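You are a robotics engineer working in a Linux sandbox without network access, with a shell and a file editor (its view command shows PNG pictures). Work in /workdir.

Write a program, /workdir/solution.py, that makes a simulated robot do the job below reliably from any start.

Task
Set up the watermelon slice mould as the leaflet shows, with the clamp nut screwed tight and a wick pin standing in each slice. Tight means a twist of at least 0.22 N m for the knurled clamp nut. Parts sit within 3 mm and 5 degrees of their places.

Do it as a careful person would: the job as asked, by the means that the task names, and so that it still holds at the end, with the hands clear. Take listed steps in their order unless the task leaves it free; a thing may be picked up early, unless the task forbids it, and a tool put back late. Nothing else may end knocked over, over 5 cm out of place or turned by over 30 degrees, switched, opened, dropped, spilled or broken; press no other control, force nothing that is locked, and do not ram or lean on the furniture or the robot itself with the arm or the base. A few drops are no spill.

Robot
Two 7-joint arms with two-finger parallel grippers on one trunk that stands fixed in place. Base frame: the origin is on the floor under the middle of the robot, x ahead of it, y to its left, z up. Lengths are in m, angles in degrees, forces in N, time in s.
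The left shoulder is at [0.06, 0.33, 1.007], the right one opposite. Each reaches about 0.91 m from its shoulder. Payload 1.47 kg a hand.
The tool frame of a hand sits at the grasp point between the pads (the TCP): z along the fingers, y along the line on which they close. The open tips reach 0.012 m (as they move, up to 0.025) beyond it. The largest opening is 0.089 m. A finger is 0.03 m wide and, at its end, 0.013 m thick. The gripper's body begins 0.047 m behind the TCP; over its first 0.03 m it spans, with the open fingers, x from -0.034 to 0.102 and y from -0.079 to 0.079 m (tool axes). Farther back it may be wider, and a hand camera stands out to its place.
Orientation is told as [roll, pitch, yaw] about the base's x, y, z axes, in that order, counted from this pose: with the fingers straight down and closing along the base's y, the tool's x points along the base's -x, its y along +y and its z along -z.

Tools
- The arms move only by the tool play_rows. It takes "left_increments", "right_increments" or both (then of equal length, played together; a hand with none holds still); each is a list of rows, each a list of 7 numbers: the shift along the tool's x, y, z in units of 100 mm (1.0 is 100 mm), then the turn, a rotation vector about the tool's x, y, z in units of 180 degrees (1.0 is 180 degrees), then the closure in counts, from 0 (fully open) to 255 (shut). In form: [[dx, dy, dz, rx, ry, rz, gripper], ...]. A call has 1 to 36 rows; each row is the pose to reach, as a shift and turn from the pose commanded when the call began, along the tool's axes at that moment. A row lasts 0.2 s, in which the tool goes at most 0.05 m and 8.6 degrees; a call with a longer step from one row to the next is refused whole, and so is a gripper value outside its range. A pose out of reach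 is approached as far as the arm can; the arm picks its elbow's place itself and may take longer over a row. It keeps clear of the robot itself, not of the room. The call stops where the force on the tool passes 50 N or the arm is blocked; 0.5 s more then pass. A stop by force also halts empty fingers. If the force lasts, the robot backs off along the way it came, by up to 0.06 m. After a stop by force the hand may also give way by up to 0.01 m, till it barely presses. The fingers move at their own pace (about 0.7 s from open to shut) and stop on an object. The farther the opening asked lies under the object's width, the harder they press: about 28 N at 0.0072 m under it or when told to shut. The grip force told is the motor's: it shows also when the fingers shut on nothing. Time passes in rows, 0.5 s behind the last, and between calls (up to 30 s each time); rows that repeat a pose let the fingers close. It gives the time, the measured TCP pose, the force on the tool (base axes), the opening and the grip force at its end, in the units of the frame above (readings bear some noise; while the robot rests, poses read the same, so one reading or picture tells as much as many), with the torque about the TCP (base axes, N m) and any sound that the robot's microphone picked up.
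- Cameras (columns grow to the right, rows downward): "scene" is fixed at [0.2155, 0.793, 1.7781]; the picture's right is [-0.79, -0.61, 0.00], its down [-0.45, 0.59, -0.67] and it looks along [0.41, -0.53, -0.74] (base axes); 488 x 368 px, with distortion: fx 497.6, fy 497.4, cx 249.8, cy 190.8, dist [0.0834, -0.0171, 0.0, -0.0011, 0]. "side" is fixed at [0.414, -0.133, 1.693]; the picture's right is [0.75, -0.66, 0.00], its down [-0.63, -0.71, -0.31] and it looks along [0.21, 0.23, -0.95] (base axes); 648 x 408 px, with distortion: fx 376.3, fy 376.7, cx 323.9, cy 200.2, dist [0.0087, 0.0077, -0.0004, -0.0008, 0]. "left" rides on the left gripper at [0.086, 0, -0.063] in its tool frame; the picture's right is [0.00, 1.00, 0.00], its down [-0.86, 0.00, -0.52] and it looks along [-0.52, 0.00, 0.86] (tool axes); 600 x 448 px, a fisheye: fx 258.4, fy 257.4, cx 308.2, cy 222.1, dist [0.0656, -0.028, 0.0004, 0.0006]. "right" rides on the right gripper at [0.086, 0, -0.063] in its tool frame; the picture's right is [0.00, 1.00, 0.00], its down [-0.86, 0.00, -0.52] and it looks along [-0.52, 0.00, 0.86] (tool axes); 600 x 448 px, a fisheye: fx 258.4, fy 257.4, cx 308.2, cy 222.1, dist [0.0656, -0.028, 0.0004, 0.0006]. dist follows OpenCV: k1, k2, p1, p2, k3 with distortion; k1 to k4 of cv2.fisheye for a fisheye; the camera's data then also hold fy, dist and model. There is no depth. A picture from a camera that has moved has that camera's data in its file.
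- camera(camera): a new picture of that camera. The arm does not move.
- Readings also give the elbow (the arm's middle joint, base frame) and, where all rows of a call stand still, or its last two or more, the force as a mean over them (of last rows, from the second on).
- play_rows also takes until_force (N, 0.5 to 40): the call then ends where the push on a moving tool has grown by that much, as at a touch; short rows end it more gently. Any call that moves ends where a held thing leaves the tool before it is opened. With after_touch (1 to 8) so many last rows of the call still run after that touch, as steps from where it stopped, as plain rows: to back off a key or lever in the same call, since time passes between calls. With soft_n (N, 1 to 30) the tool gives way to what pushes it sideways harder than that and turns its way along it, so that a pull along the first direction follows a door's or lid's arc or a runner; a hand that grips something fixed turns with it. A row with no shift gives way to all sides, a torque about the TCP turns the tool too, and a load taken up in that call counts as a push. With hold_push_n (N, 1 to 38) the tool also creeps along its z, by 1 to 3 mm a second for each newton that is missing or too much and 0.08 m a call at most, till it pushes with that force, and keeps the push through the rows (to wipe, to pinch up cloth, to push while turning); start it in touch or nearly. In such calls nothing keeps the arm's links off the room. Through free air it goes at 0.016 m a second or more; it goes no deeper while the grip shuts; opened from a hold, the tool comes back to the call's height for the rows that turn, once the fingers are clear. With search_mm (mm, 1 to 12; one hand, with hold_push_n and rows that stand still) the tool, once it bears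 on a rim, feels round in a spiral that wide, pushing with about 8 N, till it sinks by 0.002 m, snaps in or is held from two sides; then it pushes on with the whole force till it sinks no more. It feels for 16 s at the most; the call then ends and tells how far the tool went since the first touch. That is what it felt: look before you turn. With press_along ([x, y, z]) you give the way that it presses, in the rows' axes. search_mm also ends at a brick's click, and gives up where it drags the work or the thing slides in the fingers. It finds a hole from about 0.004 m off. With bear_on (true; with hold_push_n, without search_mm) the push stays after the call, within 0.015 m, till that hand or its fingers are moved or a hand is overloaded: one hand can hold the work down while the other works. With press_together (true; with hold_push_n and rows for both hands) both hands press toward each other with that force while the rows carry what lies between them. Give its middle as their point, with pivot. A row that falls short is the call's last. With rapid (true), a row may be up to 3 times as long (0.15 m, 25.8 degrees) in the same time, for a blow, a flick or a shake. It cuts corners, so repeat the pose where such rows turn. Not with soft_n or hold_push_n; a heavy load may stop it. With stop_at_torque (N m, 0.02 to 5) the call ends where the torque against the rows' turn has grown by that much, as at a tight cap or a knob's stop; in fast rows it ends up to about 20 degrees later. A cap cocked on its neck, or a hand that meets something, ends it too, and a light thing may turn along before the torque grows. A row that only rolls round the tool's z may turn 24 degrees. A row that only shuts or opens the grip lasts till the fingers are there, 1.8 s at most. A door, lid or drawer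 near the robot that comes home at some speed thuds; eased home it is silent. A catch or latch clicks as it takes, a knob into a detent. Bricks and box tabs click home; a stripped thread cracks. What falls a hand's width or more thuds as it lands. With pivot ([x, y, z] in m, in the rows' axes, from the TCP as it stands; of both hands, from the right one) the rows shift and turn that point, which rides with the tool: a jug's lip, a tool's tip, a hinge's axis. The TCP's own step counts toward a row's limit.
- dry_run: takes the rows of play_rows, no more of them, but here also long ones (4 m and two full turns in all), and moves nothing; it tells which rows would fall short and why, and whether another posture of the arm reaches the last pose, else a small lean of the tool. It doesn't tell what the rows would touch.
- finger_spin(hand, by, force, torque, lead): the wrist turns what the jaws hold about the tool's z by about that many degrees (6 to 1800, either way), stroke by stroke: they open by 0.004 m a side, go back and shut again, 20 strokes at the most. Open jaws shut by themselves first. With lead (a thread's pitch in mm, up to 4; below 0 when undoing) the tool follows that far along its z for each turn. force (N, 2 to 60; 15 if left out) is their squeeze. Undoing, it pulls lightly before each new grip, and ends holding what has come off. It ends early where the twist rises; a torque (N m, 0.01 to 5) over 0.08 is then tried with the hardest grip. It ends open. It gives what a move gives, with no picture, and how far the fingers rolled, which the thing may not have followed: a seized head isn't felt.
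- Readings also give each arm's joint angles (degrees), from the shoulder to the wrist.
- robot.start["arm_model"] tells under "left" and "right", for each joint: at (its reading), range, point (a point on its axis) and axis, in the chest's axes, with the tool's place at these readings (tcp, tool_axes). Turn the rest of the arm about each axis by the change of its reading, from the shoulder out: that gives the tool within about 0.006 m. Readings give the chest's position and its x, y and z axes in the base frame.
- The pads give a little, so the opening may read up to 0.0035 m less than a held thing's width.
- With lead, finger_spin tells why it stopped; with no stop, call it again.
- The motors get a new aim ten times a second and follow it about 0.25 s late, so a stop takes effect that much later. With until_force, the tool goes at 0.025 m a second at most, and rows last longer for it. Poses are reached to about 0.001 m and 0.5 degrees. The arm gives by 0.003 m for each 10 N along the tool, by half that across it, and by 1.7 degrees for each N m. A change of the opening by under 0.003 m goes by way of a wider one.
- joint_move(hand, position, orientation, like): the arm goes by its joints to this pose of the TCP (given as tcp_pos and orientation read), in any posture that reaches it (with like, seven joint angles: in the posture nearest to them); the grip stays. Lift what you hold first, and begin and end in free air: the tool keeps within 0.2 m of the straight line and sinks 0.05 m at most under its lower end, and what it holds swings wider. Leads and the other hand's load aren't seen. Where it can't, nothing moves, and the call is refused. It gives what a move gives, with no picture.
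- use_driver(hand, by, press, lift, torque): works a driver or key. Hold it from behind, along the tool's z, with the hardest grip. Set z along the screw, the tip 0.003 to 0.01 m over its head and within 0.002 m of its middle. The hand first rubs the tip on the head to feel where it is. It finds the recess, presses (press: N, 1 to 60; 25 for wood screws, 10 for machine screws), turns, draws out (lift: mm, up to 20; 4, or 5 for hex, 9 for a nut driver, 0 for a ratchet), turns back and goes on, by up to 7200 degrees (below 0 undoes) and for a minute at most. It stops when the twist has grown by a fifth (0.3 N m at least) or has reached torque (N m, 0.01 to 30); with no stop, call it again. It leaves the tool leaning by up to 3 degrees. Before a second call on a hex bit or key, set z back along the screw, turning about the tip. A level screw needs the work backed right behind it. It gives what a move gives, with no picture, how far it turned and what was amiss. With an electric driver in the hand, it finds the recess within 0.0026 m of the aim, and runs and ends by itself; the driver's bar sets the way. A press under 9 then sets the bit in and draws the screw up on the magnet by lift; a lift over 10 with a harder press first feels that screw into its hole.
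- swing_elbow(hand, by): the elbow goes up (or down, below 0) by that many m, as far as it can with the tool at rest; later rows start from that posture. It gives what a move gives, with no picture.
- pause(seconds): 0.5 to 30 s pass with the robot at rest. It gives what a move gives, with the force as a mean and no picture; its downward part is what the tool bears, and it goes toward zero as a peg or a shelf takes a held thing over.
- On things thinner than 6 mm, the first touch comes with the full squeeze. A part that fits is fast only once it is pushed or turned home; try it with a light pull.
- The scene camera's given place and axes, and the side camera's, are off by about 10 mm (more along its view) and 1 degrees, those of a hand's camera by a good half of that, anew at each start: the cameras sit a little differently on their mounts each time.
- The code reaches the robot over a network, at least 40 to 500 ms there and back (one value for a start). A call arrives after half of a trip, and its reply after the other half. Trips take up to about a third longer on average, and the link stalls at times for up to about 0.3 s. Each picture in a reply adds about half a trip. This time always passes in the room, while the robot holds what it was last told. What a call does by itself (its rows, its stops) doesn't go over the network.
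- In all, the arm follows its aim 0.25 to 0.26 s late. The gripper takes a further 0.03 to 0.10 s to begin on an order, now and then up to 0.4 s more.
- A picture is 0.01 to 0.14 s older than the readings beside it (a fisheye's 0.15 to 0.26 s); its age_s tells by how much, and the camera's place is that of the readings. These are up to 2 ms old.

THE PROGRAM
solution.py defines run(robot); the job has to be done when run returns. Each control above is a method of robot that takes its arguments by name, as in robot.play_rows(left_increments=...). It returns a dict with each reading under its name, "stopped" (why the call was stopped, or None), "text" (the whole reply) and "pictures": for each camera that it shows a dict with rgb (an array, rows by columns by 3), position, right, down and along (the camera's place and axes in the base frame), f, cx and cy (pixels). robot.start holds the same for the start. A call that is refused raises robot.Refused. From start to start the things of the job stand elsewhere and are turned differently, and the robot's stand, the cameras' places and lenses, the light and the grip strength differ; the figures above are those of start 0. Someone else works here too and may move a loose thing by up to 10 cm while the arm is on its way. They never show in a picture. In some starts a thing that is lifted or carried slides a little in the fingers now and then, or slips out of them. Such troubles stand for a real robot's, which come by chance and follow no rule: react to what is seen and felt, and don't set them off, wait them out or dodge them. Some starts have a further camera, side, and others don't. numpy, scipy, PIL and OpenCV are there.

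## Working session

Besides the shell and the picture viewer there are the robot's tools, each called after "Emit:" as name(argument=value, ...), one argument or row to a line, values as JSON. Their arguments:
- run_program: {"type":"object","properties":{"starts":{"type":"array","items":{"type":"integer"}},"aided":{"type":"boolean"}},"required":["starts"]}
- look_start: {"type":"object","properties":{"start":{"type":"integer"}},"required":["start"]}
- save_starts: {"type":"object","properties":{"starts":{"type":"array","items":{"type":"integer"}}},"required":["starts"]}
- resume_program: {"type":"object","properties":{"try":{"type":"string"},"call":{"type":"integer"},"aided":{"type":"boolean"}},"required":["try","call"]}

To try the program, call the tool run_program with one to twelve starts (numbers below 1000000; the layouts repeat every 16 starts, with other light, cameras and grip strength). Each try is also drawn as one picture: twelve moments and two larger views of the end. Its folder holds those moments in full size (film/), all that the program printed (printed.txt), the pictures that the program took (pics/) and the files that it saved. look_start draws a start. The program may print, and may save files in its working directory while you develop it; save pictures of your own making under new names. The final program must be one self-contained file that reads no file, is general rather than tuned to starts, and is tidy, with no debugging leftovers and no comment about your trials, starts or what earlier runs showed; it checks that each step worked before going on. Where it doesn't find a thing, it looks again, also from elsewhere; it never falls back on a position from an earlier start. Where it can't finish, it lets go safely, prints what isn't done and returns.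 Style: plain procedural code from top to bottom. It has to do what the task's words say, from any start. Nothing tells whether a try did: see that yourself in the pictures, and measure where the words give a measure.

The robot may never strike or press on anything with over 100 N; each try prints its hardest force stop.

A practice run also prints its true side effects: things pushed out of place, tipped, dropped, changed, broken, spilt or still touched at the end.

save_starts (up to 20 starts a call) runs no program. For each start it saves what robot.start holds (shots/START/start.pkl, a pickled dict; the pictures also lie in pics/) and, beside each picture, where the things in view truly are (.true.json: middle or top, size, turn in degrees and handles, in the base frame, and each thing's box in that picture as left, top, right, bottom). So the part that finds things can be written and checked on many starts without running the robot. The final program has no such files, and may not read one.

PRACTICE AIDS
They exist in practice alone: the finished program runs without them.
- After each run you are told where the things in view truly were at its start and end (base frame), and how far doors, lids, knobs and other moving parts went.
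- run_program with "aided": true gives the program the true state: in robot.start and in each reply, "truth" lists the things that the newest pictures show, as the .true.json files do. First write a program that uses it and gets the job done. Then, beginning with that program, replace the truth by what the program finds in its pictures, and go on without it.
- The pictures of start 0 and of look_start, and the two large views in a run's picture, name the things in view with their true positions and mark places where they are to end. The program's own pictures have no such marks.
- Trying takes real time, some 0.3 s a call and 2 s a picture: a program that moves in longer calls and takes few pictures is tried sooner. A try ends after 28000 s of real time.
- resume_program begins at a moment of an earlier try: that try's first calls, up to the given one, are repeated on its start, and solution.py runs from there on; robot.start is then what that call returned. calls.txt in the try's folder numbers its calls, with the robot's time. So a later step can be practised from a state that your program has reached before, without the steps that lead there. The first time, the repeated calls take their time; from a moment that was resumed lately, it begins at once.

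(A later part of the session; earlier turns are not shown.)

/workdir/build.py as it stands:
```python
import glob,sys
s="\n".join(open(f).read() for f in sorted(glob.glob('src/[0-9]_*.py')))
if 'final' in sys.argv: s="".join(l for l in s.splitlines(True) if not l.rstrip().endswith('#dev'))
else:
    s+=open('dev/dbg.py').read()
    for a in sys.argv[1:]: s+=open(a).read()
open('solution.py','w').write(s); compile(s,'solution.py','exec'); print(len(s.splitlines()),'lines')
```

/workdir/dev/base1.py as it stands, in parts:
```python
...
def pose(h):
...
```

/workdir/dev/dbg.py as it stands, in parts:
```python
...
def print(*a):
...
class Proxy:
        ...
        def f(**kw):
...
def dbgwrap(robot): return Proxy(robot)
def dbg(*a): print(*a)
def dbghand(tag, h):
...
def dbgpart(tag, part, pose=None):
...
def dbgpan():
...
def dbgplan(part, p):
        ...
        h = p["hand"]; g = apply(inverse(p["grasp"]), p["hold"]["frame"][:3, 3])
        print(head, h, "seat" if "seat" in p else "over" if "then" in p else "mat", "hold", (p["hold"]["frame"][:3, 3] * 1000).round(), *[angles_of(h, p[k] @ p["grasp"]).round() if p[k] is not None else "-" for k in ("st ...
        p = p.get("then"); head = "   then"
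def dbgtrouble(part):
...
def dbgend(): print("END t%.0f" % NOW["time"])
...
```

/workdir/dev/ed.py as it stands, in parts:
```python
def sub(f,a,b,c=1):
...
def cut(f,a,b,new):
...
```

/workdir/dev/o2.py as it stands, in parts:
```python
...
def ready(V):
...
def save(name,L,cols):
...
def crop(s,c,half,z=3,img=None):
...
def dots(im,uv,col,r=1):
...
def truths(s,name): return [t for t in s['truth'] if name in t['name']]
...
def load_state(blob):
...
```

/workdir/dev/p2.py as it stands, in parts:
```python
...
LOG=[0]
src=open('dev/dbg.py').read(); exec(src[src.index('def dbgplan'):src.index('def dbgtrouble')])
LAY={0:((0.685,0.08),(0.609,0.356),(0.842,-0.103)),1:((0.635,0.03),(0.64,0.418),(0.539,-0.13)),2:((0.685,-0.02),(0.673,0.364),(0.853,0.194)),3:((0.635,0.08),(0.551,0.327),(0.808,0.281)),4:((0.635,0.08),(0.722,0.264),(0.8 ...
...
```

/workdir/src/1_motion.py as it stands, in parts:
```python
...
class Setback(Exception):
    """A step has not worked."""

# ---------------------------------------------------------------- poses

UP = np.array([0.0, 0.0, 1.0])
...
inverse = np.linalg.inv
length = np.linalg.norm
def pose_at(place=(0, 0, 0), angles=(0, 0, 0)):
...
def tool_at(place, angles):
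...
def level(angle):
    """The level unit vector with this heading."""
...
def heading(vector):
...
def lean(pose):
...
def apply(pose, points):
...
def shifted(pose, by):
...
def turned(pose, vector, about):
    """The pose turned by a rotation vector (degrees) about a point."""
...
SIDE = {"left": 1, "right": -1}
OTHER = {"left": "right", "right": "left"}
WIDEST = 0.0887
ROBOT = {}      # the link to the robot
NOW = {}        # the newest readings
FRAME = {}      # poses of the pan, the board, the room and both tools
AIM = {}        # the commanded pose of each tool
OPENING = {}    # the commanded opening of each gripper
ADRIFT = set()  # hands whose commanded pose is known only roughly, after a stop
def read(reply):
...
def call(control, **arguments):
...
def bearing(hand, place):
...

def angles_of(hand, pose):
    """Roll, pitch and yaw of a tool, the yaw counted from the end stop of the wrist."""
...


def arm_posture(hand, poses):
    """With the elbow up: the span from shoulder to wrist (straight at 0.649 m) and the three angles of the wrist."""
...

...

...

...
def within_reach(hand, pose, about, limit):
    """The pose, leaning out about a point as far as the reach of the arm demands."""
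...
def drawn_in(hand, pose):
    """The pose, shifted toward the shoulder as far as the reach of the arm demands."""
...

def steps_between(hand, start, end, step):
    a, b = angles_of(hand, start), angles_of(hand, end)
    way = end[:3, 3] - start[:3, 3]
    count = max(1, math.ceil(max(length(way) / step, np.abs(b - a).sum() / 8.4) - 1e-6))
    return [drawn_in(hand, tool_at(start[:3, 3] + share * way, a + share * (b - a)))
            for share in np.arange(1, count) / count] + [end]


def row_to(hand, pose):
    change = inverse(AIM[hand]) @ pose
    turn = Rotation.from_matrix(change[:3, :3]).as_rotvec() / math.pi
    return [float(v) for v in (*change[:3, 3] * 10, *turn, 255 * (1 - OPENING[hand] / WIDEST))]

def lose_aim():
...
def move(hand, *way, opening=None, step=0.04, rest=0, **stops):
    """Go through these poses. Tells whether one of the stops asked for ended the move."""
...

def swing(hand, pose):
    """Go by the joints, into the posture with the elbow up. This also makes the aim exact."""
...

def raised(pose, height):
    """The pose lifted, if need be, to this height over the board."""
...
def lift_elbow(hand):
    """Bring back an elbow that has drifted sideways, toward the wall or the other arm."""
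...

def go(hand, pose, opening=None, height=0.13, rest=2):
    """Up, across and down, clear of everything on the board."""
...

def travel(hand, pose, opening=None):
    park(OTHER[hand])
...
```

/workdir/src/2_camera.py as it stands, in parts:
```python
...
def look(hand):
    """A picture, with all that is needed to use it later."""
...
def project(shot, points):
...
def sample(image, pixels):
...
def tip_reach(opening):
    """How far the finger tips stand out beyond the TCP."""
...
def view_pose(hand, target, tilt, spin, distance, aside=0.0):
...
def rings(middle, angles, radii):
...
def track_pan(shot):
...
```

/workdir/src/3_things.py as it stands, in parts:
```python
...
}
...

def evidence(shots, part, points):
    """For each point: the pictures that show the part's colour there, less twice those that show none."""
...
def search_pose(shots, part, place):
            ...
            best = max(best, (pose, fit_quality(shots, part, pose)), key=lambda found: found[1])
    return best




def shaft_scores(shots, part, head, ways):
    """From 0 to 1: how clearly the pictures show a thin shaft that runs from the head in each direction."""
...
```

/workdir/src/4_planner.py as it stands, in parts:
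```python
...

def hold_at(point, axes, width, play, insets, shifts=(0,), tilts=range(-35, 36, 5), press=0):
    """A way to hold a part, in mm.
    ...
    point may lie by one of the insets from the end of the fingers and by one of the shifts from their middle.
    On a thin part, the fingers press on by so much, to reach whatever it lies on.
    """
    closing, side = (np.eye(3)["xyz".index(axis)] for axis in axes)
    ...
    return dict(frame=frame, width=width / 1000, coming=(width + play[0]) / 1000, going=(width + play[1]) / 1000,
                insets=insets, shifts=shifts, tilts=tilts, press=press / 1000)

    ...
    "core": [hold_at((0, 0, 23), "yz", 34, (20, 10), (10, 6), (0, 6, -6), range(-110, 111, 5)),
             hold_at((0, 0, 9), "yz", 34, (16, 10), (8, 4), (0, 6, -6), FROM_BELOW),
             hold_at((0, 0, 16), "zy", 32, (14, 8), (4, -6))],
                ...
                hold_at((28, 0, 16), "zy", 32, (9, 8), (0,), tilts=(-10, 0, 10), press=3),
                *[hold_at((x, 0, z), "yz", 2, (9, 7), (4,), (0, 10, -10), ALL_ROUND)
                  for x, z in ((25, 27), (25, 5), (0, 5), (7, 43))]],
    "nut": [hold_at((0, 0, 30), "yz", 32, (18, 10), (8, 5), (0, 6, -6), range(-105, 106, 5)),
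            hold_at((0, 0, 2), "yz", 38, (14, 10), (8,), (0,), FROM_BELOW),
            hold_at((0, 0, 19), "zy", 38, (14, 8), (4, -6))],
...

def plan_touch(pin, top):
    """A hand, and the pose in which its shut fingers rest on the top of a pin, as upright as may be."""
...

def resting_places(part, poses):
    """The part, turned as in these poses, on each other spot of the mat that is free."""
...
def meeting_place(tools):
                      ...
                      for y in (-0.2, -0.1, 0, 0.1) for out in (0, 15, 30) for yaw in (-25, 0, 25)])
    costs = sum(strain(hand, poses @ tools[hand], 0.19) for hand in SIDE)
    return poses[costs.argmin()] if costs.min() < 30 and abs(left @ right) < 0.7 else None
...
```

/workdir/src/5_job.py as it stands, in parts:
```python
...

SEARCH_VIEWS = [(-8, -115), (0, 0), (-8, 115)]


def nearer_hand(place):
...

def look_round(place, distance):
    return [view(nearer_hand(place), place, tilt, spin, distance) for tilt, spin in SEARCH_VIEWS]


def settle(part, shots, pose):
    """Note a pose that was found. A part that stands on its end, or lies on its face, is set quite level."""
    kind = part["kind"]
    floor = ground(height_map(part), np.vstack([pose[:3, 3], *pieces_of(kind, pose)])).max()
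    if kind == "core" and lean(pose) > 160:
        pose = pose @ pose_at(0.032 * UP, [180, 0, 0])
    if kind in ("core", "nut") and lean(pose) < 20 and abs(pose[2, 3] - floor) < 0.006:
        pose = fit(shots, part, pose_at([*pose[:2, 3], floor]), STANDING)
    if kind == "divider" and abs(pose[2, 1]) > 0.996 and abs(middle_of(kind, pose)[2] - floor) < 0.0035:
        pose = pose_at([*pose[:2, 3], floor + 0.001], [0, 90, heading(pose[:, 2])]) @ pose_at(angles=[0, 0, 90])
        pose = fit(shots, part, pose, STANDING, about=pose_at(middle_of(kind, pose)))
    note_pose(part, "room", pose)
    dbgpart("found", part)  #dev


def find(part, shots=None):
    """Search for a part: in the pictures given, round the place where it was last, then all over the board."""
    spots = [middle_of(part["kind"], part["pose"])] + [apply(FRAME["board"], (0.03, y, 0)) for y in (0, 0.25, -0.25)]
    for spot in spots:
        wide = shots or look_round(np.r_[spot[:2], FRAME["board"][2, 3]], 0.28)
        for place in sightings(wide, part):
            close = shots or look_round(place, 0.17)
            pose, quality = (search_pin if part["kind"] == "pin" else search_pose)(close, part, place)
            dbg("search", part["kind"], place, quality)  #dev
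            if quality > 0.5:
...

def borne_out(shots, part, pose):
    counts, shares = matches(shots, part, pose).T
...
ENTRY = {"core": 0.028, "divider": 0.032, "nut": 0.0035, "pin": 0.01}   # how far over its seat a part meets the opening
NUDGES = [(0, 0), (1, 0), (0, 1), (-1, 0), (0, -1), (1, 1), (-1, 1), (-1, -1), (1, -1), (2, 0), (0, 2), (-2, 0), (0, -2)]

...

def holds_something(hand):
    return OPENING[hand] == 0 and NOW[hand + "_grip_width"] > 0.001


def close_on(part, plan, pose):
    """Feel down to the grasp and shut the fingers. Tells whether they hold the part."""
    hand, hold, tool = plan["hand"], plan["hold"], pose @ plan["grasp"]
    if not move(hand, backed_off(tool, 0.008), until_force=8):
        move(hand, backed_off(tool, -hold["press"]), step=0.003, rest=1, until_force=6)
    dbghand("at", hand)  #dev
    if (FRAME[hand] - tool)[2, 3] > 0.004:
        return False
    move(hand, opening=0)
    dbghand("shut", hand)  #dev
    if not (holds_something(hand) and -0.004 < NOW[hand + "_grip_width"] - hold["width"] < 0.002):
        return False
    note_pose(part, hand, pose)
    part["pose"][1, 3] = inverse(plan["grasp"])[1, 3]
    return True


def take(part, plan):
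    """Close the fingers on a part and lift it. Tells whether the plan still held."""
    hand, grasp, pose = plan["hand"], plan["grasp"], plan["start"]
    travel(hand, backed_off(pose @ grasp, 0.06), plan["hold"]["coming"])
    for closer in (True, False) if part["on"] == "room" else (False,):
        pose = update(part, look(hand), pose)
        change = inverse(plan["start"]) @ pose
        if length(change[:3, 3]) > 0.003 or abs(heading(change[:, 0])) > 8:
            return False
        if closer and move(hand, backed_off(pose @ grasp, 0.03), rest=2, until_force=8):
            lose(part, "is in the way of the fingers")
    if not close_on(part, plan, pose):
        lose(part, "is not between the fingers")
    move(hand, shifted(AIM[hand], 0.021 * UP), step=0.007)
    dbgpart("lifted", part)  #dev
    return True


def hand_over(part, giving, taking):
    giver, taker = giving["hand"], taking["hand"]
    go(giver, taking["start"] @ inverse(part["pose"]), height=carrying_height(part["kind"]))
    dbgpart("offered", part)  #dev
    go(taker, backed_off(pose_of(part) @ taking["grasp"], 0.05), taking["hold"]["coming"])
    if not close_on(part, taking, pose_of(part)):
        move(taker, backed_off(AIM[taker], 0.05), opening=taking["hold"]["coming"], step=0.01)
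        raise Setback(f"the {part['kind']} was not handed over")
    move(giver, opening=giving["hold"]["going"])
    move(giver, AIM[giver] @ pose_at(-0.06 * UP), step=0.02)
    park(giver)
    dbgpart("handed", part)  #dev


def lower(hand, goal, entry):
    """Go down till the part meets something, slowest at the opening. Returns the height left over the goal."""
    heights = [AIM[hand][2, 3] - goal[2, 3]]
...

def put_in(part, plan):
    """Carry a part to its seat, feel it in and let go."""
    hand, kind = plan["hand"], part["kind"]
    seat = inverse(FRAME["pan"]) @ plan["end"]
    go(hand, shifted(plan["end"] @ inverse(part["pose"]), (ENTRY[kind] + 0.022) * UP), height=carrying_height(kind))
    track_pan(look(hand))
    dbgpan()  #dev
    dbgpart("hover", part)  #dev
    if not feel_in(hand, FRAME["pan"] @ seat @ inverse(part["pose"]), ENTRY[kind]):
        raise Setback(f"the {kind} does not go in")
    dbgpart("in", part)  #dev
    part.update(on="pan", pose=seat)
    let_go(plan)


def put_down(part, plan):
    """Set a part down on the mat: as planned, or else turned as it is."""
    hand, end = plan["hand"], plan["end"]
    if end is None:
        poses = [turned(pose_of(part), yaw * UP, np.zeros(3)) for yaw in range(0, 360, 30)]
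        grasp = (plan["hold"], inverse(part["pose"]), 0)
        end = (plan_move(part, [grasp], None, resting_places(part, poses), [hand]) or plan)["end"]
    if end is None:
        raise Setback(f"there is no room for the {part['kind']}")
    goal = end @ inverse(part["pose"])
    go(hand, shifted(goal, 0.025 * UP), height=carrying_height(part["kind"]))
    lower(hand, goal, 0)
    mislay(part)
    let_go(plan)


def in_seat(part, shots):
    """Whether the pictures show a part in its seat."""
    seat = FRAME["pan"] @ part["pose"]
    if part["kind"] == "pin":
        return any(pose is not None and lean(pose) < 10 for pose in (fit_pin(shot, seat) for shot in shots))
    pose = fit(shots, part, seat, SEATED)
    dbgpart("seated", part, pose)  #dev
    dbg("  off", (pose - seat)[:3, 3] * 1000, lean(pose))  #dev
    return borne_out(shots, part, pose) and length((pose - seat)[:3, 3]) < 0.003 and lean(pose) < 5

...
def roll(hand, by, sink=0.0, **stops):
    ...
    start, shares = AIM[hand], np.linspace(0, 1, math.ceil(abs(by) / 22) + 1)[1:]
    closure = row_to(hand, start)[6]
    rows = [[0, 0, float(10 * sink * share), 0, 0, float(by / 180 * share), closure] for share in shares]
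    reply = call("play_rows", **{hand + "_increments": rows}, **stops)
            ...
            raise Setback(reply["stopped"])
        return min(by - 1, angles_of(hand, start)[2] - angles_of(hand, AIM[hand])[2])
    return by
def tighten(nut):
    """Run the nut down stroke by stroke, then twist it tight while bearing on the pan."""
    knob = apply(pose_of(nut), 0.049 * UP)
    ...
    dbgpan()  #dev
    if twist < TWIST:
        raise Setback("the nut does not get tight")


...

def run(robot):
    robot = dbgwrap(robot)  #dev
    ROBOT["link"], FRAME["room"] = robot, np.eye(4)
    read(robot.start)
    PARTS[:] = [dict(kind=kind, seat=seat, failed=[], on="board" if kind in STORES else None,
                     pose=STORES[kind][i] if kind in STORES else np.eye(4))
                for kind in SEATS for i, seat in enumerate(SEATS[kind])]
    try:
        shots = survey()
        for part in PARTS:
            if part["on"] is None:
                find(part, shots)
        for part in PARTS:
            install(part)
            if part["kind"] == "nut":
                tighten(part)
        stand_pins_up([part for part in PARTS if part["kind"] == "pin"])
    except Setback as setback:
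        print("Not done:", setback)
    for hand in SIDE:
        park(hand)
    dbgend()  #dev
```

```bash
cd /workdir; cat dev/ed.py; cat > /tmp/e.py <<'EOF'
exec(open('dev/ed.py').read())
cut('1','def angles_of(hand, pose):','def arm_posture','''def angles_of(pose):
    """Roll, pitch and yaw of a tool."""
    return np.array([heading([-pose[2, 2], pose[2, 1]]), heading([math.hypot(*pose[:2, 0]), pose[2, 0]]),
                     heading(-pose[:, 0])])


''')
cut('1','def steps_between','def row_to','''def steps_between(hand, start, end, step):
    """Poses one row apart, turning the way round that keeps the wrist off its end stop."""
    first, way, options = angles_of(start), (end - start)[:3, 3], []
    for round_about in (-360, 0, 360):
        turn = angles_of(end) - first + [0, 0, round_about]
        count = max(1, math.ceil(max(length(way) / step, np.abs(turn).sum() / 8.4) - 1e-6))
        options.append([tool_at(start[:3, 3] + k / count * way, first + k / count * turn) for k in range(1, count + 1)])
    poses = min(options, key=lambda poses: (np.abs(arm_posture(hand, np.array(poses))[3]).max() > 170, len(poses)))
    return [drawn_in(hand, pose) for pose in poses[:-1]] + [end]


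''')
cut('1','def swing(hand, pose):','def raised','''def swing(hand, pose, like=None):
    """Go by the joints: into the posture with the elbow up, or one like these angles. This makes the aim exact."""
    _, twist, bend, spin = (float(value) for value in arm_posture(hand, pose))
    elbow_up = [-SIDE[hand] * bearing(hand, pose[:3, 3]), 35, 0, 85, -SIDE[hand] * twist, bend, -SIDE[hand] * spin]
    reply = call("joint_move", hand=hand, position=pose[:3, 3].tolist(), orientation=angles_of(pose).tolist(),
                 like=like or elbow_up)
    if reply["stopped"]:
        lose_aim()
        raise Setback(reply["stopped"])
    AIM[hand] = pose
    ADRIFT.discard(hand)


''')
cut('1','def go(hand','def travel','''def parking_pose(hand):
    return tool_at([0.47, FRAME["pan"][1, 3] + 0.36 * SIDE[hand], FRAME["pan"][2, 3] + 0.24], [0, 0, 180])


def go(hand, pose, opening=None, height=0.13, rest=2):
    """Up, across and down, clear of everything on the board."""
    way = [drawn_in(hand, raised(AIM[hand], height)), drawn_in(hand, raised(pose, height)), pose]
    if hand in ADRIFT or opening is not None and way[0][2, 3] > AIM[hand][2, 3]:
        move(hand, way.pop(0))
    lift_elbow(hand)
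    if hand in ADRIFT:
        try:
            swing(hand, AIM[hand])
        except Setback:
            swing(hand, parking_pose(hand))
    move(hand, *way, opening=opening, rest=rest)
    if rest and length((FRAME[hand] - pose)[:3, 3]) > 0.0035:
        dbghand("off aim", hand)  #dev
        swing(hand, pose, list(NOW[hand + "_joint angles"]))


def park(hand):
    if length((AIM[hand] - parking_pose(hand))[:3, 3]) > 0.02:
        go(hand, parking_pose(hand), rest=0)


''')
sub('5','''    closure = row_to(hand, start)[6]
''','''    closure, wrist = row_to(hand, start)[6], NOW[hand + "_joint angles"][6]
''')
sub('5','''min(by - 1, angles_of(hand, start)[2] - angles_of(hand, AIM[hand])[2])''','''min(by - 1, abs(NOW[hand + "_joint angles"][6] - wrist))''')
s=open('dev/dbg.py').read().replace('angles_of(h, p[k] @ p["grasp"])','angles_of(p[k] @ p["grasp"])'); open('dev/dbg.py','w').write(s)
EOF
python3 /tmp/e.py; grep -n "angles_of" src/*.py dev/x4.py; python3 dev/calls.py 025_start407 553-557 | cut -c1-330; python3 dev/calls.py 025_start410 813-816 | cut -c1-330
```

```text
def sub(f,a,b,c=1):
    f={'1':'src/1_motion.py','2':'src/2_camera.py','3':'src/3_things.py','4':'src/4_planner.py','5':'src/5_job.py'}.get(f,f)
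    s=open(f).read(); assert s.count(a)>=1,(f,a); open(f,'w').write(s.replace(a,b) if c==0 else s.replace(a,b,c))
def cut(f,a,b,new):
    f={'1':'src/1_motion.py','2':'src/2_camera.py','3':'src/3_things.py','4':'src/4_planner.py','5':'src/5_job.py'}.get(f,f)
    s=open(f).read(); i=s.index(a); j=s.index(b,i+1) if b else len(s); open(f,'w').write(s[:i]+new+s[j:])
src/1_motion.py:127:def angles_of(pose):
src/1_motion.py:174:    first, way, options = angles_of(start), (end - start)[:3, 3], []
src/1_motion.py:176:        turn = angles_of(end) - first + [0, 0, round_about]
src/1_motion.py:226:    reply = call("joint_move", hand=hand, position=pose[:3, 3].tolist(), orientation=angles_of(pose).tolist(),
553 play_rows left t1378.7 4 rows last [0, 0, 8, 0, 0, 0, 175] {'until_force': 6} [0.6519, 0.2103, 0.9451] [44.8, -0.2, 155.4] [4.6, 46.5, -15.4, 60.8, 48.0, 100.8, -35.5] F [1.3, 0.3, 0.2] w 0.0277 
554 play_rows left t1380.5 5 rows last [0, 0, -50, 0, 0, 0, 175] {} [0.666, 0.2426, 0.9806] [44.8, -0.2, 155.4] [-1.5, 52.7, -13.9, 44.3, 48.3, 109.7, -31.0] F [-0.7, -0.2, 0.9] w 0.0277 
555 snap camera
556 play_rows right t1382.0 1 rows last [3, 0, -3, 0, 0, 0, 255] {} [0.6257, 0.1427, 0.9065] [9.7, 44.3, -100.5] [-1.0, 48.0, 46.4, 94.5, -19.6, 11.4, -34.6] F [-0.6, 0.3, 0.3] w 0.0028 
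557 play_rows right t1383.2 1 rows last [0, 0, 0, 0, 0, 0, 226] {} [0.6256, 0.1428, 0.9065] [9.7, 44.3, -100.5] [-1.0, 48.0, 46.4, 94.5, -19.6, 11.5, -34.6] F [-0.5, 0.6, -0.1] w 0.01 

813 play_rows right t1929.5 5 rows last [-10, 2, 3, -3, -10, 8, 175] {} [0.5957, -0.3446, 0.9727] [49.5, -2.1, 1.2] [-1.8, 24.8, -23.1, 94.0, 53.2, 91.2, 140.0] F [-0.2, 0.8, 0.7] w 0.0281 
814 play_rows right t1936.0 20 rows last [1, 0, 20, -6, 127, -108, 175] {'until_force': 8} [0.5955, -0.3324, 0.9644] [49.5, -2.4, 141.0] [20.5, 52.7, -15.7, 47.8, -21.2, 118.0, 40.7] F [-0.8, -0.3, 0.2] w 0.0281 stopped in row 19 (right hand): the force on the tool changed by as much as was asked (hand on the other arm); the com
815 play_rows right t1937.2 5 rows last [-3, 0, -50, 0, 0, 0, 175] {} [0.6063, -0.3188, 0.9778] [49.4, -2.3, 141.2] [18.5, 66.1, -17.0, 21.5, -21.0, 130.1, 35.4] F [0.6, -0.2, 0.1] w 0.0281 right hand out of reach, approached as far as the arm can: row 3 (row 3: the arm is stretched; short by 0.008 m and 0.0 degrees)
816 snap camera
```

```bash
cd /workdir; cat > /tmp/e.py <<'EOF'
exec(open('dev/ed.py').read())
sub('4','''tilts=range(-35, 36, 5), press=0):''','''tilts=range(-35, 36, 5), press=0, shut=0):''')
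sub('4','''    On a thin part, the fingers press on by so much, to reach whatever it lies on.
''','''    On a thin part, the fingers press on by so much, to reach whatever it lies on. They shut to the width given.
''')
sub('4','''press=press / 1000)''','''press=press / 1000, shut=shut / 1000)''')
cut('5','def holds_something','def take','''def holds_something(hand):
    return NOW[hand + "_grip_width"] > OPENING[hand] + 0.001


def close_on(part, plan, pose):
    """Feel down to the grasp and shut the fingers. Tells whether they hold the part."""
    hand, hold, tool = plan["hand"], plan["hold"], pose @ plan["grasp"]
    if not move(hand, backed_off(tool, 0.008), until_force=8):
        move(hand, tool, step=0.003, rest=1, until_force=6)
    dbghand("at", hand)  #dev
    if (FRAME[hand] - tool)[2, 3] > 0.004:
        return False
    if hold["press"]:
        move(hand, backed_off(AIM[hand], -hold["press"]), rest=1)
        dbghand("pressed", hand)  #dev
    move(hand, opening=hold["shut"])
    dbghand("shut", hand)  #dev
    if not (holds_something(hand) and -0.004 < NOW[hand + "_grip_width"] - hold["width"] < 0.002):
        return False
    note_pose(part, hand, pose)
    part["pose"][1, 3] = inverse(plan["grasp"])[1, 3]
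    return True


''')
EOF
python3 /tmp/e.py; cat dev/mkres.py; python3 dev/mkres.py 025_start400 147; cat > dev/x5.py <<'EOF'
def resumed():
    part=PARTS[2]; hand='left'; ADRIFT.update(SIDE); note_pose(part,'room',pose_of(part) if part['on'] else part['pose'])
    for width,point,axes in ((60,(0,0,16),"xy"),(48,(0,0,24),"zy")):
      for under,shift in ((60,0),(4,0),(2.5,0),(1.6,0),(60,15),(2.5,15),(60,0),(2.5,0)):
        hold=hold_at(point,axes,width,(9,8),(0,),(shift,),(0,),press=3,shut=max(0,width-under))
        for k in range(3):
            plan=plan_move(part,grasps_of([hold],(0,180)),alike([pose_of(part)],180),None,[hand])
            if plan is None: print("none"); break
            pose=plan["start"]; travel(hand,backed_off(pose@plan["grasp"],0.04),hold["coming"])
            try: new=update(part,look(hand),pose)
            except Setback: find(part); continue
            if length((new-pose)[:3,3])<0.003: break
        if plan is None: continue
        if not close_on(part,plan,new): print("EXP",width,under,shift,"missed"); move(hand,opening=hold["coming"]); move(hand,shifted(AIM[hand],0.03*UP)); continue
        t0=NOW["time"]; F=NOW[hand+"_finger_force"]; w=NOW[hand+"_grip_width"]; base=AIM[hand]; res="held"
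        try:
            move(hand,shifted(base,0.016*UP),step=0.007)
            for k in range(4): move(hand,*[shifted(base,[x,0,z]) for x,z in ((0,0.03),(0.01,0.016),(0,0.03),(-0.01,0.016))*4],shifted(base,0.016*UP),rest=6)
            w2=NOW[hand+"_grip_width"]; look(hand); dbgpart("end",part)
            move(hand,shifted(base,0.004*UP),step=0.004)
        except Setback as e: res="FELL"; w2=0
        print("EXP",width,under,shift,res,"after %.0f s"%(NOW["time"]-t0),"F",F,"w",w,w2)
        note_pose(part,'room',new); move(hand,opening=hold["coming"]); move(hand,shifted(AIM[hand],0.03*UP))
EOF
python3 build.py dev/res.py dev/x5.py; sed -n 147,150p runs/025_start400/calls.txt | cut -c1-150
```

```text
import sys,pickle,base64
L=pickle.load(open(f'runs/{sys.argv[1]}/log.pkl','rb')); n=int(sys.argv[2])
open('dev/res.py','w').write('RESUME=%r\n'%base64.b64encode(L[n+1][1]['state']).decode())
1566 lines
147 346.4 s play_rows
148 346.7 s camera
149 352.3 s play_rows
150 356.9 s play_rows
```

```bash
cd /workdir; python3 dev/mkres.py 025_start400 148; python3 build.py dev/res.py dev/x5.py
```

```text
1566 lines
```

Emit:
resume_program(
  try="025_start400",
  call=148,
  aided=true,
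)

```text
start 400: the program ran to its end; ended at 384 s after 18 calls; force stops 0; side effects: none; picture: runs/026_start400/film.png
truly, at the start (base frame, m): grooved mould core middle [0.609, 0.356, 0.755], turned 53.0 degrees; mould divider middle [0.705, 0.385, 0.763], turned 0.0 degrees; mould divider middle [0.705, 0.349, 0.763], turned 0.0 degrees; mould divider middle [0.705, 0.313, 0.763], turned 0.0 degrees; mould divider middle [0.705, 0.277, 0.763], turned 0.0 degrees; mould divider middle [0.705, 0.241, 0.763], turned 0.0 degrees; mould divider middle [0.705, 0.205, 0.763], turned 0.0 degrees; wick pin middle [0.634, -0.081, 0.769], turned 0.0 degrees; wick pin middle [0.636, -0.136, 0.769], turned 0.0 degrees; wick pin middle [0.635, -0.189, 0.769], turned 0.0 degrees; wick pin middle [0.695, -0.079, 0.769], turned 0.0 degrees; wick pin middle [0.695, -0.134, 0.769], turned 0.0 degrees; wick pin middle [0.694, -0.19, 0.769], turned 0.0 degrees; knurled clamp nut middle [0.842, -0.103, 0.758], turned 138.0 degrees; slice mould pan middle [0.685, 0.08, 0.768], turned -90.0 degrees
truly, at the end (base frame, m): grooved mould core middle [0.662, 0.091, 0.771], turned 66.0 degrees; mould divider middle [0.705, 0.385, 0.763], turned 0.0 degrees; mould divider middle [0.705, 0.349, 0.763], turned 0.0 degrees; mould divider middle [0.705, 0.313, 0.763], turned 0.0 degrees; mould divider middle [0.705, 0.277, 0.763], turned 0.0 degrees; mould divider middle [0.705, 0.241, 0.763], turned 0.0 degrees; mould divider middle [0.705, 0.205, 0.763], turned 0.0 degrees; wick pin middle [0.634, -0.081, 0.769], turned 0.0 degrees; wick pin middle [0.636, -0.136, 0.769], turned 0.0 degrees; wick pin middle [0.635, -0.189, 0.769], turned 0.0 degrees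; wick pin middle [0.695, -0.079, 0.769], turned 0.0 degrees; wick pin middle [0.695, -0.134, 0.769], turned 0.0 degrees; wick pin middle [0.694, -0.19, 0.769], turned 0.0 degrees; knurled clamp nut middle [0.842, -0.103, 0.758], turned 138.0 degrees; slice mould pan middle [0.685, 0.08, 0.768], turned -90.0 degrees; mould board middle [0.735, 0.08, 0.743], turned -90.0 degrees
```

```bash
cd /workdir; d=$(ls -dt runs/* | head -1); echo $d; grep -E "EXP|none|pressed|shut|end div|CRASH|off aim" -A0 $d/dbg.txt | grep -v "^--" | cut -c1-150; tail -5 $d/dbg.txt | cut -c1-200
```

```text
runs/026_start400
none
none
none
none
none
none
none
none
none
none
none
none
none
none
none
none
none
none
none
none
none
```

```bash
cd /workdir; cat > /tmp/e.py <<'EOF'
exec(open('dev/ed.py').read())
sub('3','''def evidence(shots, part, points):''','''def bevel_shine(shot, pose):
    """How much the edges of the core's upper face shine. Its top end is bevelled; its foot is plain."""
    red = np.log(cv2.GaussianBlur(shot["rgb"][..., 0], (0, 0), 0.7) + 8)
    ridges = cv2.morphologyEx(red, cv2.MORPH_TOPHAT, cv2.getStructuringElement(cv2.MORPH_ELLIPSE, (5, 5)))
    face = apply(pose, rings(0.032 * UP, range(0, 360, 2), np.arange(0.0065, 0.0135, 0.0004)))
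    return np.percentile(sample(ridges, project(shot, face)), 99)


def slide_of(shot, part):
    """How far a held part has slid down between the fingers."""
    colour = (belonging(shot, part["kind"]) - 0.5) * shot["clear"] * (1 - look_alikes(shot, part))
    slides = np.arange(0, 0.025, 0.001)
    cover = [(colour * silhouette(shot, pieces_of(part["kind"], shifted(pose_of(part), -slide * UP)))).sum()
             for slide in slides]
    dbg("  slide", slides[np.argmax(cover)], cover[0], max(cover))  #dev
    return slides[np.argmax(cover)]


def evidence(shots, part, points):''')
sub('3','''    return best




def shaft''','''    return best


def shaft''')
sub('4','''             hold_at((0, 0, 9), "yz", 34,''','''             hold_at((0, 0, 25), "yz", 34, (7, 7), (6,), (5, -5, 10, -10), ALL_ROUND),
             hold_at((0, 0, 9), "yz", 34,''')
sub('4','''                *[hold_at((x, 0, z), "yz", 2,''','''                *[hold_at((0, 0, z), "xz", 60, (7, 7), (5,), (0, 10, -10), ALL_ROUND) for z in (27, 5)],
                *[hold_at((x, 0, z), "yz", 2,''')
sub('4','''            hold_at((0, 0, 2), "yz", 38,''','''            hold_at((0, 0, 31), "yz", 32, (7, 7), (5,), (5, -5, 10, -10), ALL_ROUND),
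            hold_at((0, 0, 2), "yz", 38,''')
cut('4','def plan_touch','def resting_places','''def plan_touch(part, top):
    """A hand, and the pose in which its shut fingers rest on the top of a part, as upright as may be."""
    obstacles, options = obstacles_of(part), []
    for hand, spin, shift in itertools.product(SIDE, range(-90, 91, 15), (0, 0.005)):
        toward = bearing(hand, top)
        tool = tool_at(top + tip_reach(0) * UP - shift * level(toward), [0, 0, toward + 180 + spin])
        tool = within_reach(hand, tool, top, 0.635)
        tilt = 180 - lean(tool)
        tool = shifted(tool, 0.006 * math.tan(math.radians(tilt)) * UP)
        gap = clearance(obstacles, apply(tool, hand_pieces(0, 0)))
        options.append((tilt + abs(spin) / 30 + 100 * shift + 3000 * max(0, 0.005 - gap), hand, tool))
    return min(options, key=lambda option: option[0])[1:]


def plan_drag(part):
    """A hand, the pose in which it rests on a part, and the stroke that brings the part out into the open."""
    pieces, obstacles = pieces_of(part["kind"], pose_of(part)), obstacles_of(part)
    corners = np.vstack(pieces)
    top = corners[corners[:, 2] > corners[:, 2].max() - 0.003].mean(0)
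    hand, tool = plan_touch(part, top)
    moving = [piece + 0.008 * UP for piece in pieces] + list(apply(tool, hand_pieces(0, 0)))

    def merit(angle):
        gaps = [clearance(obstacles, [piece + far * level(angle) for piece in moving]) for far in (0.01, 0.02, 0.04)]
        return sum(gaps) - 0.005 * level(angle) @ level(bearing(hand, top))

    return hand, tool, 0.035 * level(max(range(0, 360, 15), key=merit))


''')
sub('4','''    costs = sum(strain(hand, poses @ tools[hand], 0.19) for hand in SIDE)''','''    costs = sum(strain(hand, poses @ tools[hand] @ pose_at(-0.03 * UP), 0.22) for hand in SIDE)''')
cut('5','def look_round','def find','''def look_round(place, distance):
    """Pictures of a place from three sides, taken with the hand clear of the wall and the leaflet."""
    hand, obstacles, shots = nearer_hand(place), obstacles_of(None), []
    for tilt, spin in SEARCH_VIEWS:
        pose = view_pose(hand, place, tilt, spin, distance)
        while clearance(obstacles, apply(pose, hand_pieces(0, WIDEST))) < 0.012:
            pose = shifted(pose, 0.03 * (apply(FRAME["board"], (-0.05, 0, 0.25)) - pose[:3, 3]))
        travel(hand, drawn_in(hand, pose))
        shots.append(look(hand))
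    return shots


def settle(part, shots, pose):
    """Note a pose that was found. A part that stands on its end, or lies on its face, is set quite level."""
    kind = part["kind"]
    floor = ground(height_map(part), middle_of(kind, pose))
    if kind == "core" and pose[:3, 2] @ (UP if abs(pose[2, 2]) > 0.9 else part["pose"][:3, 2]) < 0:
        pose = pose @ END_FOR_END
    if kind in ("core", "nut") and lean(pose) < 20 and abs(pose[2, 3] - floor) < 0.006:
        pose = fit(shots, part, pose_at([*pose[:2, 3], floor]), STANDING)
    if kind == "divider" and abs(pose[2, 1]) > 0.996 and abs(middle_of(kind, pose)[2] - floor) < 0.0035:
        pose = pose_at([*pose[:2, 3], floor + 0.001], [0, 90, heading(pose[:, 2])]) @ pose_at(angles=[0, 0, 90])
        pose = fit(shots, part, pose, STANDING, about=pose_at(middle_of(kind, pose)))
    note_pose(part, "room", pose)
    dbgpart("found", part)  #dev


''')
sub('5','''SEARCH_VIEWS = [(-8, -115), (0, 0), (-8, 115)]
''','''SEARCH_VIEWS = [(-8, -115), (0, 0), (-8, 115)]
END_FOR_END = pose_at(0.032 * UP, [180, 0, 0])
''')
cut('5','def borne_out','# ----','''def support(shots, part, pose):
    """By how many points the visible outline of a part speaks for a pose, rather than against it."""
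    counts, shares = matches(shots, part, pose).T
    dbg("  match", counts, shares)  #dev
    return counts @ (2 * shares - 1)


def update(part, shot, pose):
    """The pose of a part that is about to be taken, as a new picture shows it."""
    if part["on"] == "room":
        pose = fit([shot], part, pose, STANDING, about=pose_at(middle_of(part["kind"], pose)))
        if part["kind"] == "core" and lean(pose) < 5:
            pose = fit_core_face([shot], pose)
        seen = pose
    else:
        seen = fit([shot], part, pose, SLOTTED)
    if support([shot], part, seen) < -6:
        lose(part, "is not where it was")
    note_pose(part, part["on"], pose)
    dbgpart("update", part, seen)  #dev
    return pose


def upside_down(core, shot):
    """Whether the core stands on its top. Once it has been turned over, its two ends are compared."""
    shine = bevel_shine(shot, pose_of(core))
    dbg("  shine", shine)  #dev
    if shine > core["shine"]:
        return False
    core.update(shine=0.9 * shine, pose=core["pose"] @ END_FOR_END)
    return True


''')
cut('5','def take(part','def hand_over','''def take(part, plan):
    """Close the fingers on a part and lift it. Tells whether the plan still held."""
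    hand, grasp, pose = plan["hand"], plan["grasp"], plan["start"]
    travel(hand, backed_off(pose @ grasp, 0.06), plan["hold"]["coming"])
    for closer in (True, False) if part["on"] == "room" else (False,):
        shot = look(hand)
        pose = update(part, shot, pose)
        change = inverse(plan["start"]) @ pose
        if length(change[:3, 3]) > 0.003 or abs(heading(change[:, 0])) > 8:
            return False
        if closer and move(hand, backed_off(pose @ grasp, 0.03), rest=2, until_force=8):
            lose(part, "is in the way of the fingers")
    if part["kind"] == "core" and "seat" in plan and upside_down(part, shot):
        return False
    if not close_on(part, plan, pose):
        lose(part, "is not between the fingers")
    move(hand, shifted(AIM[hand], 0.021 * UP), step=0.007)
    dbgpart("lifted", part)  #dev
    return True


def drag(part):
    """Rest the finger tips on a part that cannot be grasped where it lies, and draw it away from there."""
    hand, touch, stroke = plan_drag(part)
    dbg("SHOVE", hand, angles_of(touch).round(), stroke)  #dev
    travel(hand, shifted(touch, 0.025 * UP), 0)
    mislay(part)
    move(hand, shifted(touch, -0.002 * UP), step=0.003, until_force=4)
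    move(hand, shifted(AIM[hand], -0.002 * UP))
    move(hand, shifted(AIM[hand], stroke), step=0.004, until_force=6)
    move(hand, shifted(AIM[hand], 0.03 * UP), step=0.006)


''')
cut('5','def put_in','# ------','''def put_in(part, plan):
    """Carry a part to its seat, feel it in and let go."""
    hand, kind = plan["hand"], part["kind"]
    seat = inverse(FRAME["pan"]) @ plan["end"]
    go(hand, shifted(plan["end"] @ inverse(part["pose"]), (ENTRY[kind] + 0.026) * UP), height=carrying_height(kind))
    shot = look(hand)
    track_pan(shot)
    dbgpan()  #dev
    slide = slide_of(shot, part)
    if slide > 0.0035:
        note_pose(part, hand, shifted(pose_of(part), -slide * UP))
    dbgpart("hover", part)  #dev
    if not feel_in(hand, FRAME["pan"] @ seat @ inverse(part["pose"]), ENTRY[kind]):
        raise Setback(f"the {kind} does not go in")
    dbgpart("in", part)  #dev
    part.update(on="pan", pose=seat)
    let_go(plan)


def spare_place(part, plan):
    """Where a held part can be set down: on the mat, turned as at either end of its way, or else where it was."""
    poses = [turned(pose, yaw * UP, np.zeros(3)) for pose in (plan["start"], plan["end"]) if pose is not None
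             for yaw in range(0, 360, 30)]
    spare = plan_move(part, [(plan["hold"], plan["grasp"], 0)], None, resting_places(part, poses), [plan["hand"]])
    return spare["end"] if spare else plan["start"]


def put_down(part, plan, place):
    hand, goal = plan["hand"], place @ inverse(part["pose"])
    go(hand, shifted(goal, 0.025 * UP), height=carrying_height(part["kind"]))
    lower(hand, goal, 0)
    mislay(part)
    let_go(plan)


def in_seat(part, shots):
    """Whether the pictures show a part in its seat."""
    seat = FRAME["pan"] @ part["pose"]
    if part["kind"] == "pin":
        return any(pose is not None and lean(pose) < 10 for pose in (fit_pin(shot, seat) for shot in shots))
    pose = fit(shots, part, seat, SEATED)
    dbgpart("seated", part, pose)  #dev
    dbg("  off", (pose - seat)[:3, 3] * 1000, lean(pose))  #dev
    return support(shots, part, pose) > 6 and length((pose - seat)[:3, 3]) < 0.003 and lean(pose) < 5


def check_seat(part, hand):
    """Make sure of a part that has been put in: from where the hand is, and in doubt from all round."""
    shot = look(hand)
    track_pan(shot)
    if not (in_seat(part, [shot]) or in_seat(part, look_round(middle_of(part["kind"], pose_of(part)), 0.17))):
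        lose(part, "is not in its seat")


def carry_out(part, plan):
    """Move a part as planned. Tells whether that has brought it into its seat."""
    try:
        if not take(part, plan):
            return False
        if "then" in plan:
            hand_over(part, plan, plan["then"])
            plan = plan["then"]
        if "seat" in plan:
            put_in(part, plan)
            check_seat(part, plan["hand"])
        else:
            put_down(part, plan, spare_place(part, plan) if plan["end"] is None else plan["end"])
        return "seat" in plan
    except Setback as setback:
        print("Trying again:", setback)
        dbgtrouble(part)  #dev
        withdraw(part, plan.get("then", plan) if part["on"] == OTHER[plan["hand"]] else plan)
        return False


def withdraw(part, plan):
    """After a setback: set down what is still held, and bring the hand up."""
    hand = plan["hand"]
    part["failed"].append((hand, plan["grasp"]))
    if part["on"] == hand and holds_something(hand):
        try:
            move(hand, raised(AIM[hand], carrying_height(part["kind"])), step=0.01)
            return put_down(part, plan, spare_place(part, plan))
        except Setback as setback:
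            print("Not set down:", setback)
    if part["on"] == hand:
        mislay(part)
    move(hand, opening=plan["hold"]["coming"])
    move(hand, raised(AIM[hand], 0.13))


def install(part):
    """Bring a part to its seat, however often it has to be found and taken again."""
    for _ in range(ATTEMPTS):
        if part["on"] is None:
            find(part)
        seat = FRAME["pan"] @ part["seat"]
        if part["kind"] == "nut" and length((pose_of(part) - seat)[:3, 3] * [1, 1, 0.4]) < 0.005:
            return note_pose(part, "pan", seat)     # it may have caught the thread, and must not be pulled
        plan = choose_plan(part)
        dbgplan(part, plan)  #dev
        if plan is None:
            drag(part)
        elif carry_out(part, plan):
            return
    raise Setback(f"a {part['kind']} could not be put in its place")


''')
sub('5','''NUDGES = [''','''ATTEMPTS = 16
NUDGES = [''')
sub('5','''    if twist < TWIST:
        raise Setback("the nut does not get tight")
''','''    return twist > TWIST


def fasten(nut):
    for _ in range(3):
        try:
            if tighten(nut):
                return
        except Setback as setback:
            print("Trying again:", setback)
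            for hand in SIDE:
                move(hand, opening=0.044)
                move(hand, raised(AIM[hand], 0.15))
            mislay(nut)
            install(nut)
    raise Setback("the nut does not get tight")
''')
sub('5','''then twist it tight while bearing on the pan."""''','''then twist it while bearing on the pan. Tells whether it is tight."""''')
cut('5','def run(robot):',None,'''def run(robot):
    robot = dbgwrap(robot)  #dev
    ROBOT["link"], FRAME["room"] = robot, np.eye(4)
    read(robot.start)
    PARTS[:] = [dict(kind=kind, seat=seat, failed=[], on="board" if kind in STORES else None,
                     pose=STORES[kind][i] if kind in STORES else np.eye(4))
                for kind in SEATS for i, seat in enumerate(SEATS[kind])]
    core, dividers, nut, pins = PARTS[0], PARTS[1:7], PARTS[7], PARTS[8:]
    core["shine"] = 0.065
    undone = ["seating the core", "slotting the dividers", "tightening the nut", "standing the wick pins"]
    try:
        shots = survey()
        find(core, shots)
        find(nut, shots)
        install(core)
        undone.pop(0)
        for divider in dividers:
            install(divider)
        undone.pop(0)
        install(nut)
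        fasten(nut)
        undone.pop(0)
        for pin in pins:
            install(pin)
        stand_pins_up(pins)
        print("The mould is set up.")
    except Setback as setback:
        print(f"Stopped, since {setback}. Not done: {', '.join(undone)}.")
    for hand in SIDE if "pan" in FRAME else ():
        try:
            park(hand)
        except Setback as setback:
            print(f"The {hand} hand is not parked: {setback}")
    dbgend()  #dev
''')
EOF
python3 /tmp/e.py; cat > dev/s1.py <<'EOF'
exec(open('dev/o2.py').read())
def dbg(*a): pass
# slides: believed pose lifted by d -> should read d
import collections
R=collections.defaultdict(list)
for run in ['024_start%d'%k for k in (400,404,405,406,407,409,410)]+['025_start405','025_start412']:
    for s in shots('runs/%s/log.pkl'%run):
        if not s['state']: continue
        load_state(s['state']); FRAME.update(s['tools'])
        P=[p for p in PARTS if p['on']==s['hand']]
        if not P or OPENING[s['hand']]>0: continue
        p=P[0]; ready([s]); c=apply(pose_of(p),{"core": 0.016, "divider": 0.024, "nut": 0.019, "pin": 0.03}[p['kind']]*UP)
        T=truths(s,p['kind']); t=min(T,key=lambda t:length(np.array(t['centre'])-c)); true=c[2]-t['centre'][2]
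        a=slide_of(s,p); pose=pose_of(p); note_pose(p,s['hand'],shifted(pose,0.008*UP)); b=slide_of(s,p)
        R[p['kind']].append((round(1000*true,1),round(1000*a),round(1000*b)))
for k in R: print(k,R[k])
EOF
python3 dev/s1.py | sed 's/np.float64//g; s/[()] */ /g; s/, */,/g'
```

```text
core [  0.6 ,0,7 ,-0.2 ,0,7 ,0.2 ,0,7 ,-0.5 ,0,7 ,-0.6 ,0,7 ,-0.2 ,0,7 ,-0.2 ,0,7 ,-0.4 ,0,6 ,0.5 ,0,8 ]
divider [  -0.2 ,5,1 ,-0.4 ,6,14 ,-0.6 ,5,3 ,0.5 ,2,0 ,-0.5 ,6,4 ,0.3 ,6,4 ,-0.6 ,0,0 ,-0.1 ,0,4 ,-0.7 ,1,0 ,-0.9 ,0,2 ,-0.5 ,0,1 ,-0.7 ,0,0 ,-0.7 ,0,6 ,-0.4 ,0,5 ,-0.1 ,0,5 ,-0.2 ,0,5 ,-0.3 ,0,5 ,-0.6 ,0,2 ,0.2 ,0,2 ,0.4 ,0,3 ,0.2 ,0,5 ,15.9 ,0,0 ,-1.1 ,0,2 ,-0.3 ,0,0 ,-0.7 ,0,2 ,-0.2 ,0,0 ,-0.2 ,0,0 ,-0.3 ,0,0 ,-0.9 ,8,0 ,-0.2 ,6,0 ,-0.8 ,0,0 ,-0.3 ,2,0 ,-0.6 ,2,0 ,-0.2 ,0,3 ,-0.9 ,1,3 ,-0.7 ,0,8 ,-0.3 ,6,0 ,-0.5 ,0,8 ,0.3 ,8,0 ,0.2 ,8,0 ,0.2 ,1,0 ,-0.3 ,0,0 ,15.6 ,11,19 ,0.2 ,10,4 ,-0.1 ,0,3 ,-0.3 ,8,1 ,-0.2 ,0,2 ,0.3 ,0,0 ,0.0 ,0,0 ]
nut [  0.4 ,0,8 ,0.3 ,1,9 ,-0.4 ,1,9 ,0.8 ,2,10 ,-0.1 ,3,11 ,-0.4 ,0,8 ,-0.0 ,1,9 ]
pin [  -0.3 ,0,7 ,-0.9 ,1,9 ,-0.1 ,5,13 ,-0.1 ,3,11 ,0.1 ,0,5 ,-0.4 ,4,12 ,-0.5 ,0,8 ,0.3 ,2,10 ,0.0 ,2,10 ,-0.1 ,5,13 ,-0.6 ,0,8 ,-0.1 ,4,12 ,-1.3 ,0,8 ,-0.4 ,1,9 ,-0.7 ,2,10 ,-0.5 ,2,10 ,-1.0 ,0,7 ,-1.3 ,3,11 ,-0.6 ,0,8 ,-0.6 ,1,9 ,-0.3 ,2,10 ,-0.1 ,4,12 ,-0.1 ,0,5 ,0.3 ,4,12 ,-0.4 ,0,8 ,-0.8 ,0,7 ,-0.8 ,2,10 ,-0.9 ,3,11 ,-0.7 ,0,8 ,-0.2 ,3,11 ,-1.1 ,0,7 ,-1.8 ,0,8 ,-0.1 ,2,10 ,0.3 ,6,14 ,-0.3 ,1,9 ,0.4 ,5,13 ]
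```

```bash
cd /workdir; cat > dev/s2.py <<'EOF'
exec(open('dev/o2.py').read())
def dbg(*a): pass
L=[]
for run in ['024_start%d'%k for k in (400,405,406)]:
    n={}
    for s in shots('runs/%s/log.pkl'%run):
        if not s['state']: continue
        load_state(s['state']); FRAME.update(s['tools'])
        P=[p for p in PARTS if p['on']==s['hand']]
        if not P or OPENING[s['hand']]>0: continue
        p=P[0]; k=p['kind']; n[k]=n.get(k,0)+1
        if k=='core' or (k=='divider' and not (run.endswith('406') and n[k]>2)) or (k=='pin' and n[k]>4): continue
        ready([s]); c=middle_of(k,pose_of(p)); im,f=crop(s,c,70,2,s['rgb']*(0.6+0.4*s['clear'][...,None])*1.3)
        for pc in pieces_of(k,pose_of(p)): dots(im,f(project(s,contour(s,pc))),(255,0,255),0.6)
        cv2.putText(im,'%d'%(1000*slide_of(s,p)),(5,20),0,0.6,(255,255,0),2); L.append(im)
save('v/a.png',L,4)
EOF
python3 dev/s2.py
```

```text
(no output)
```

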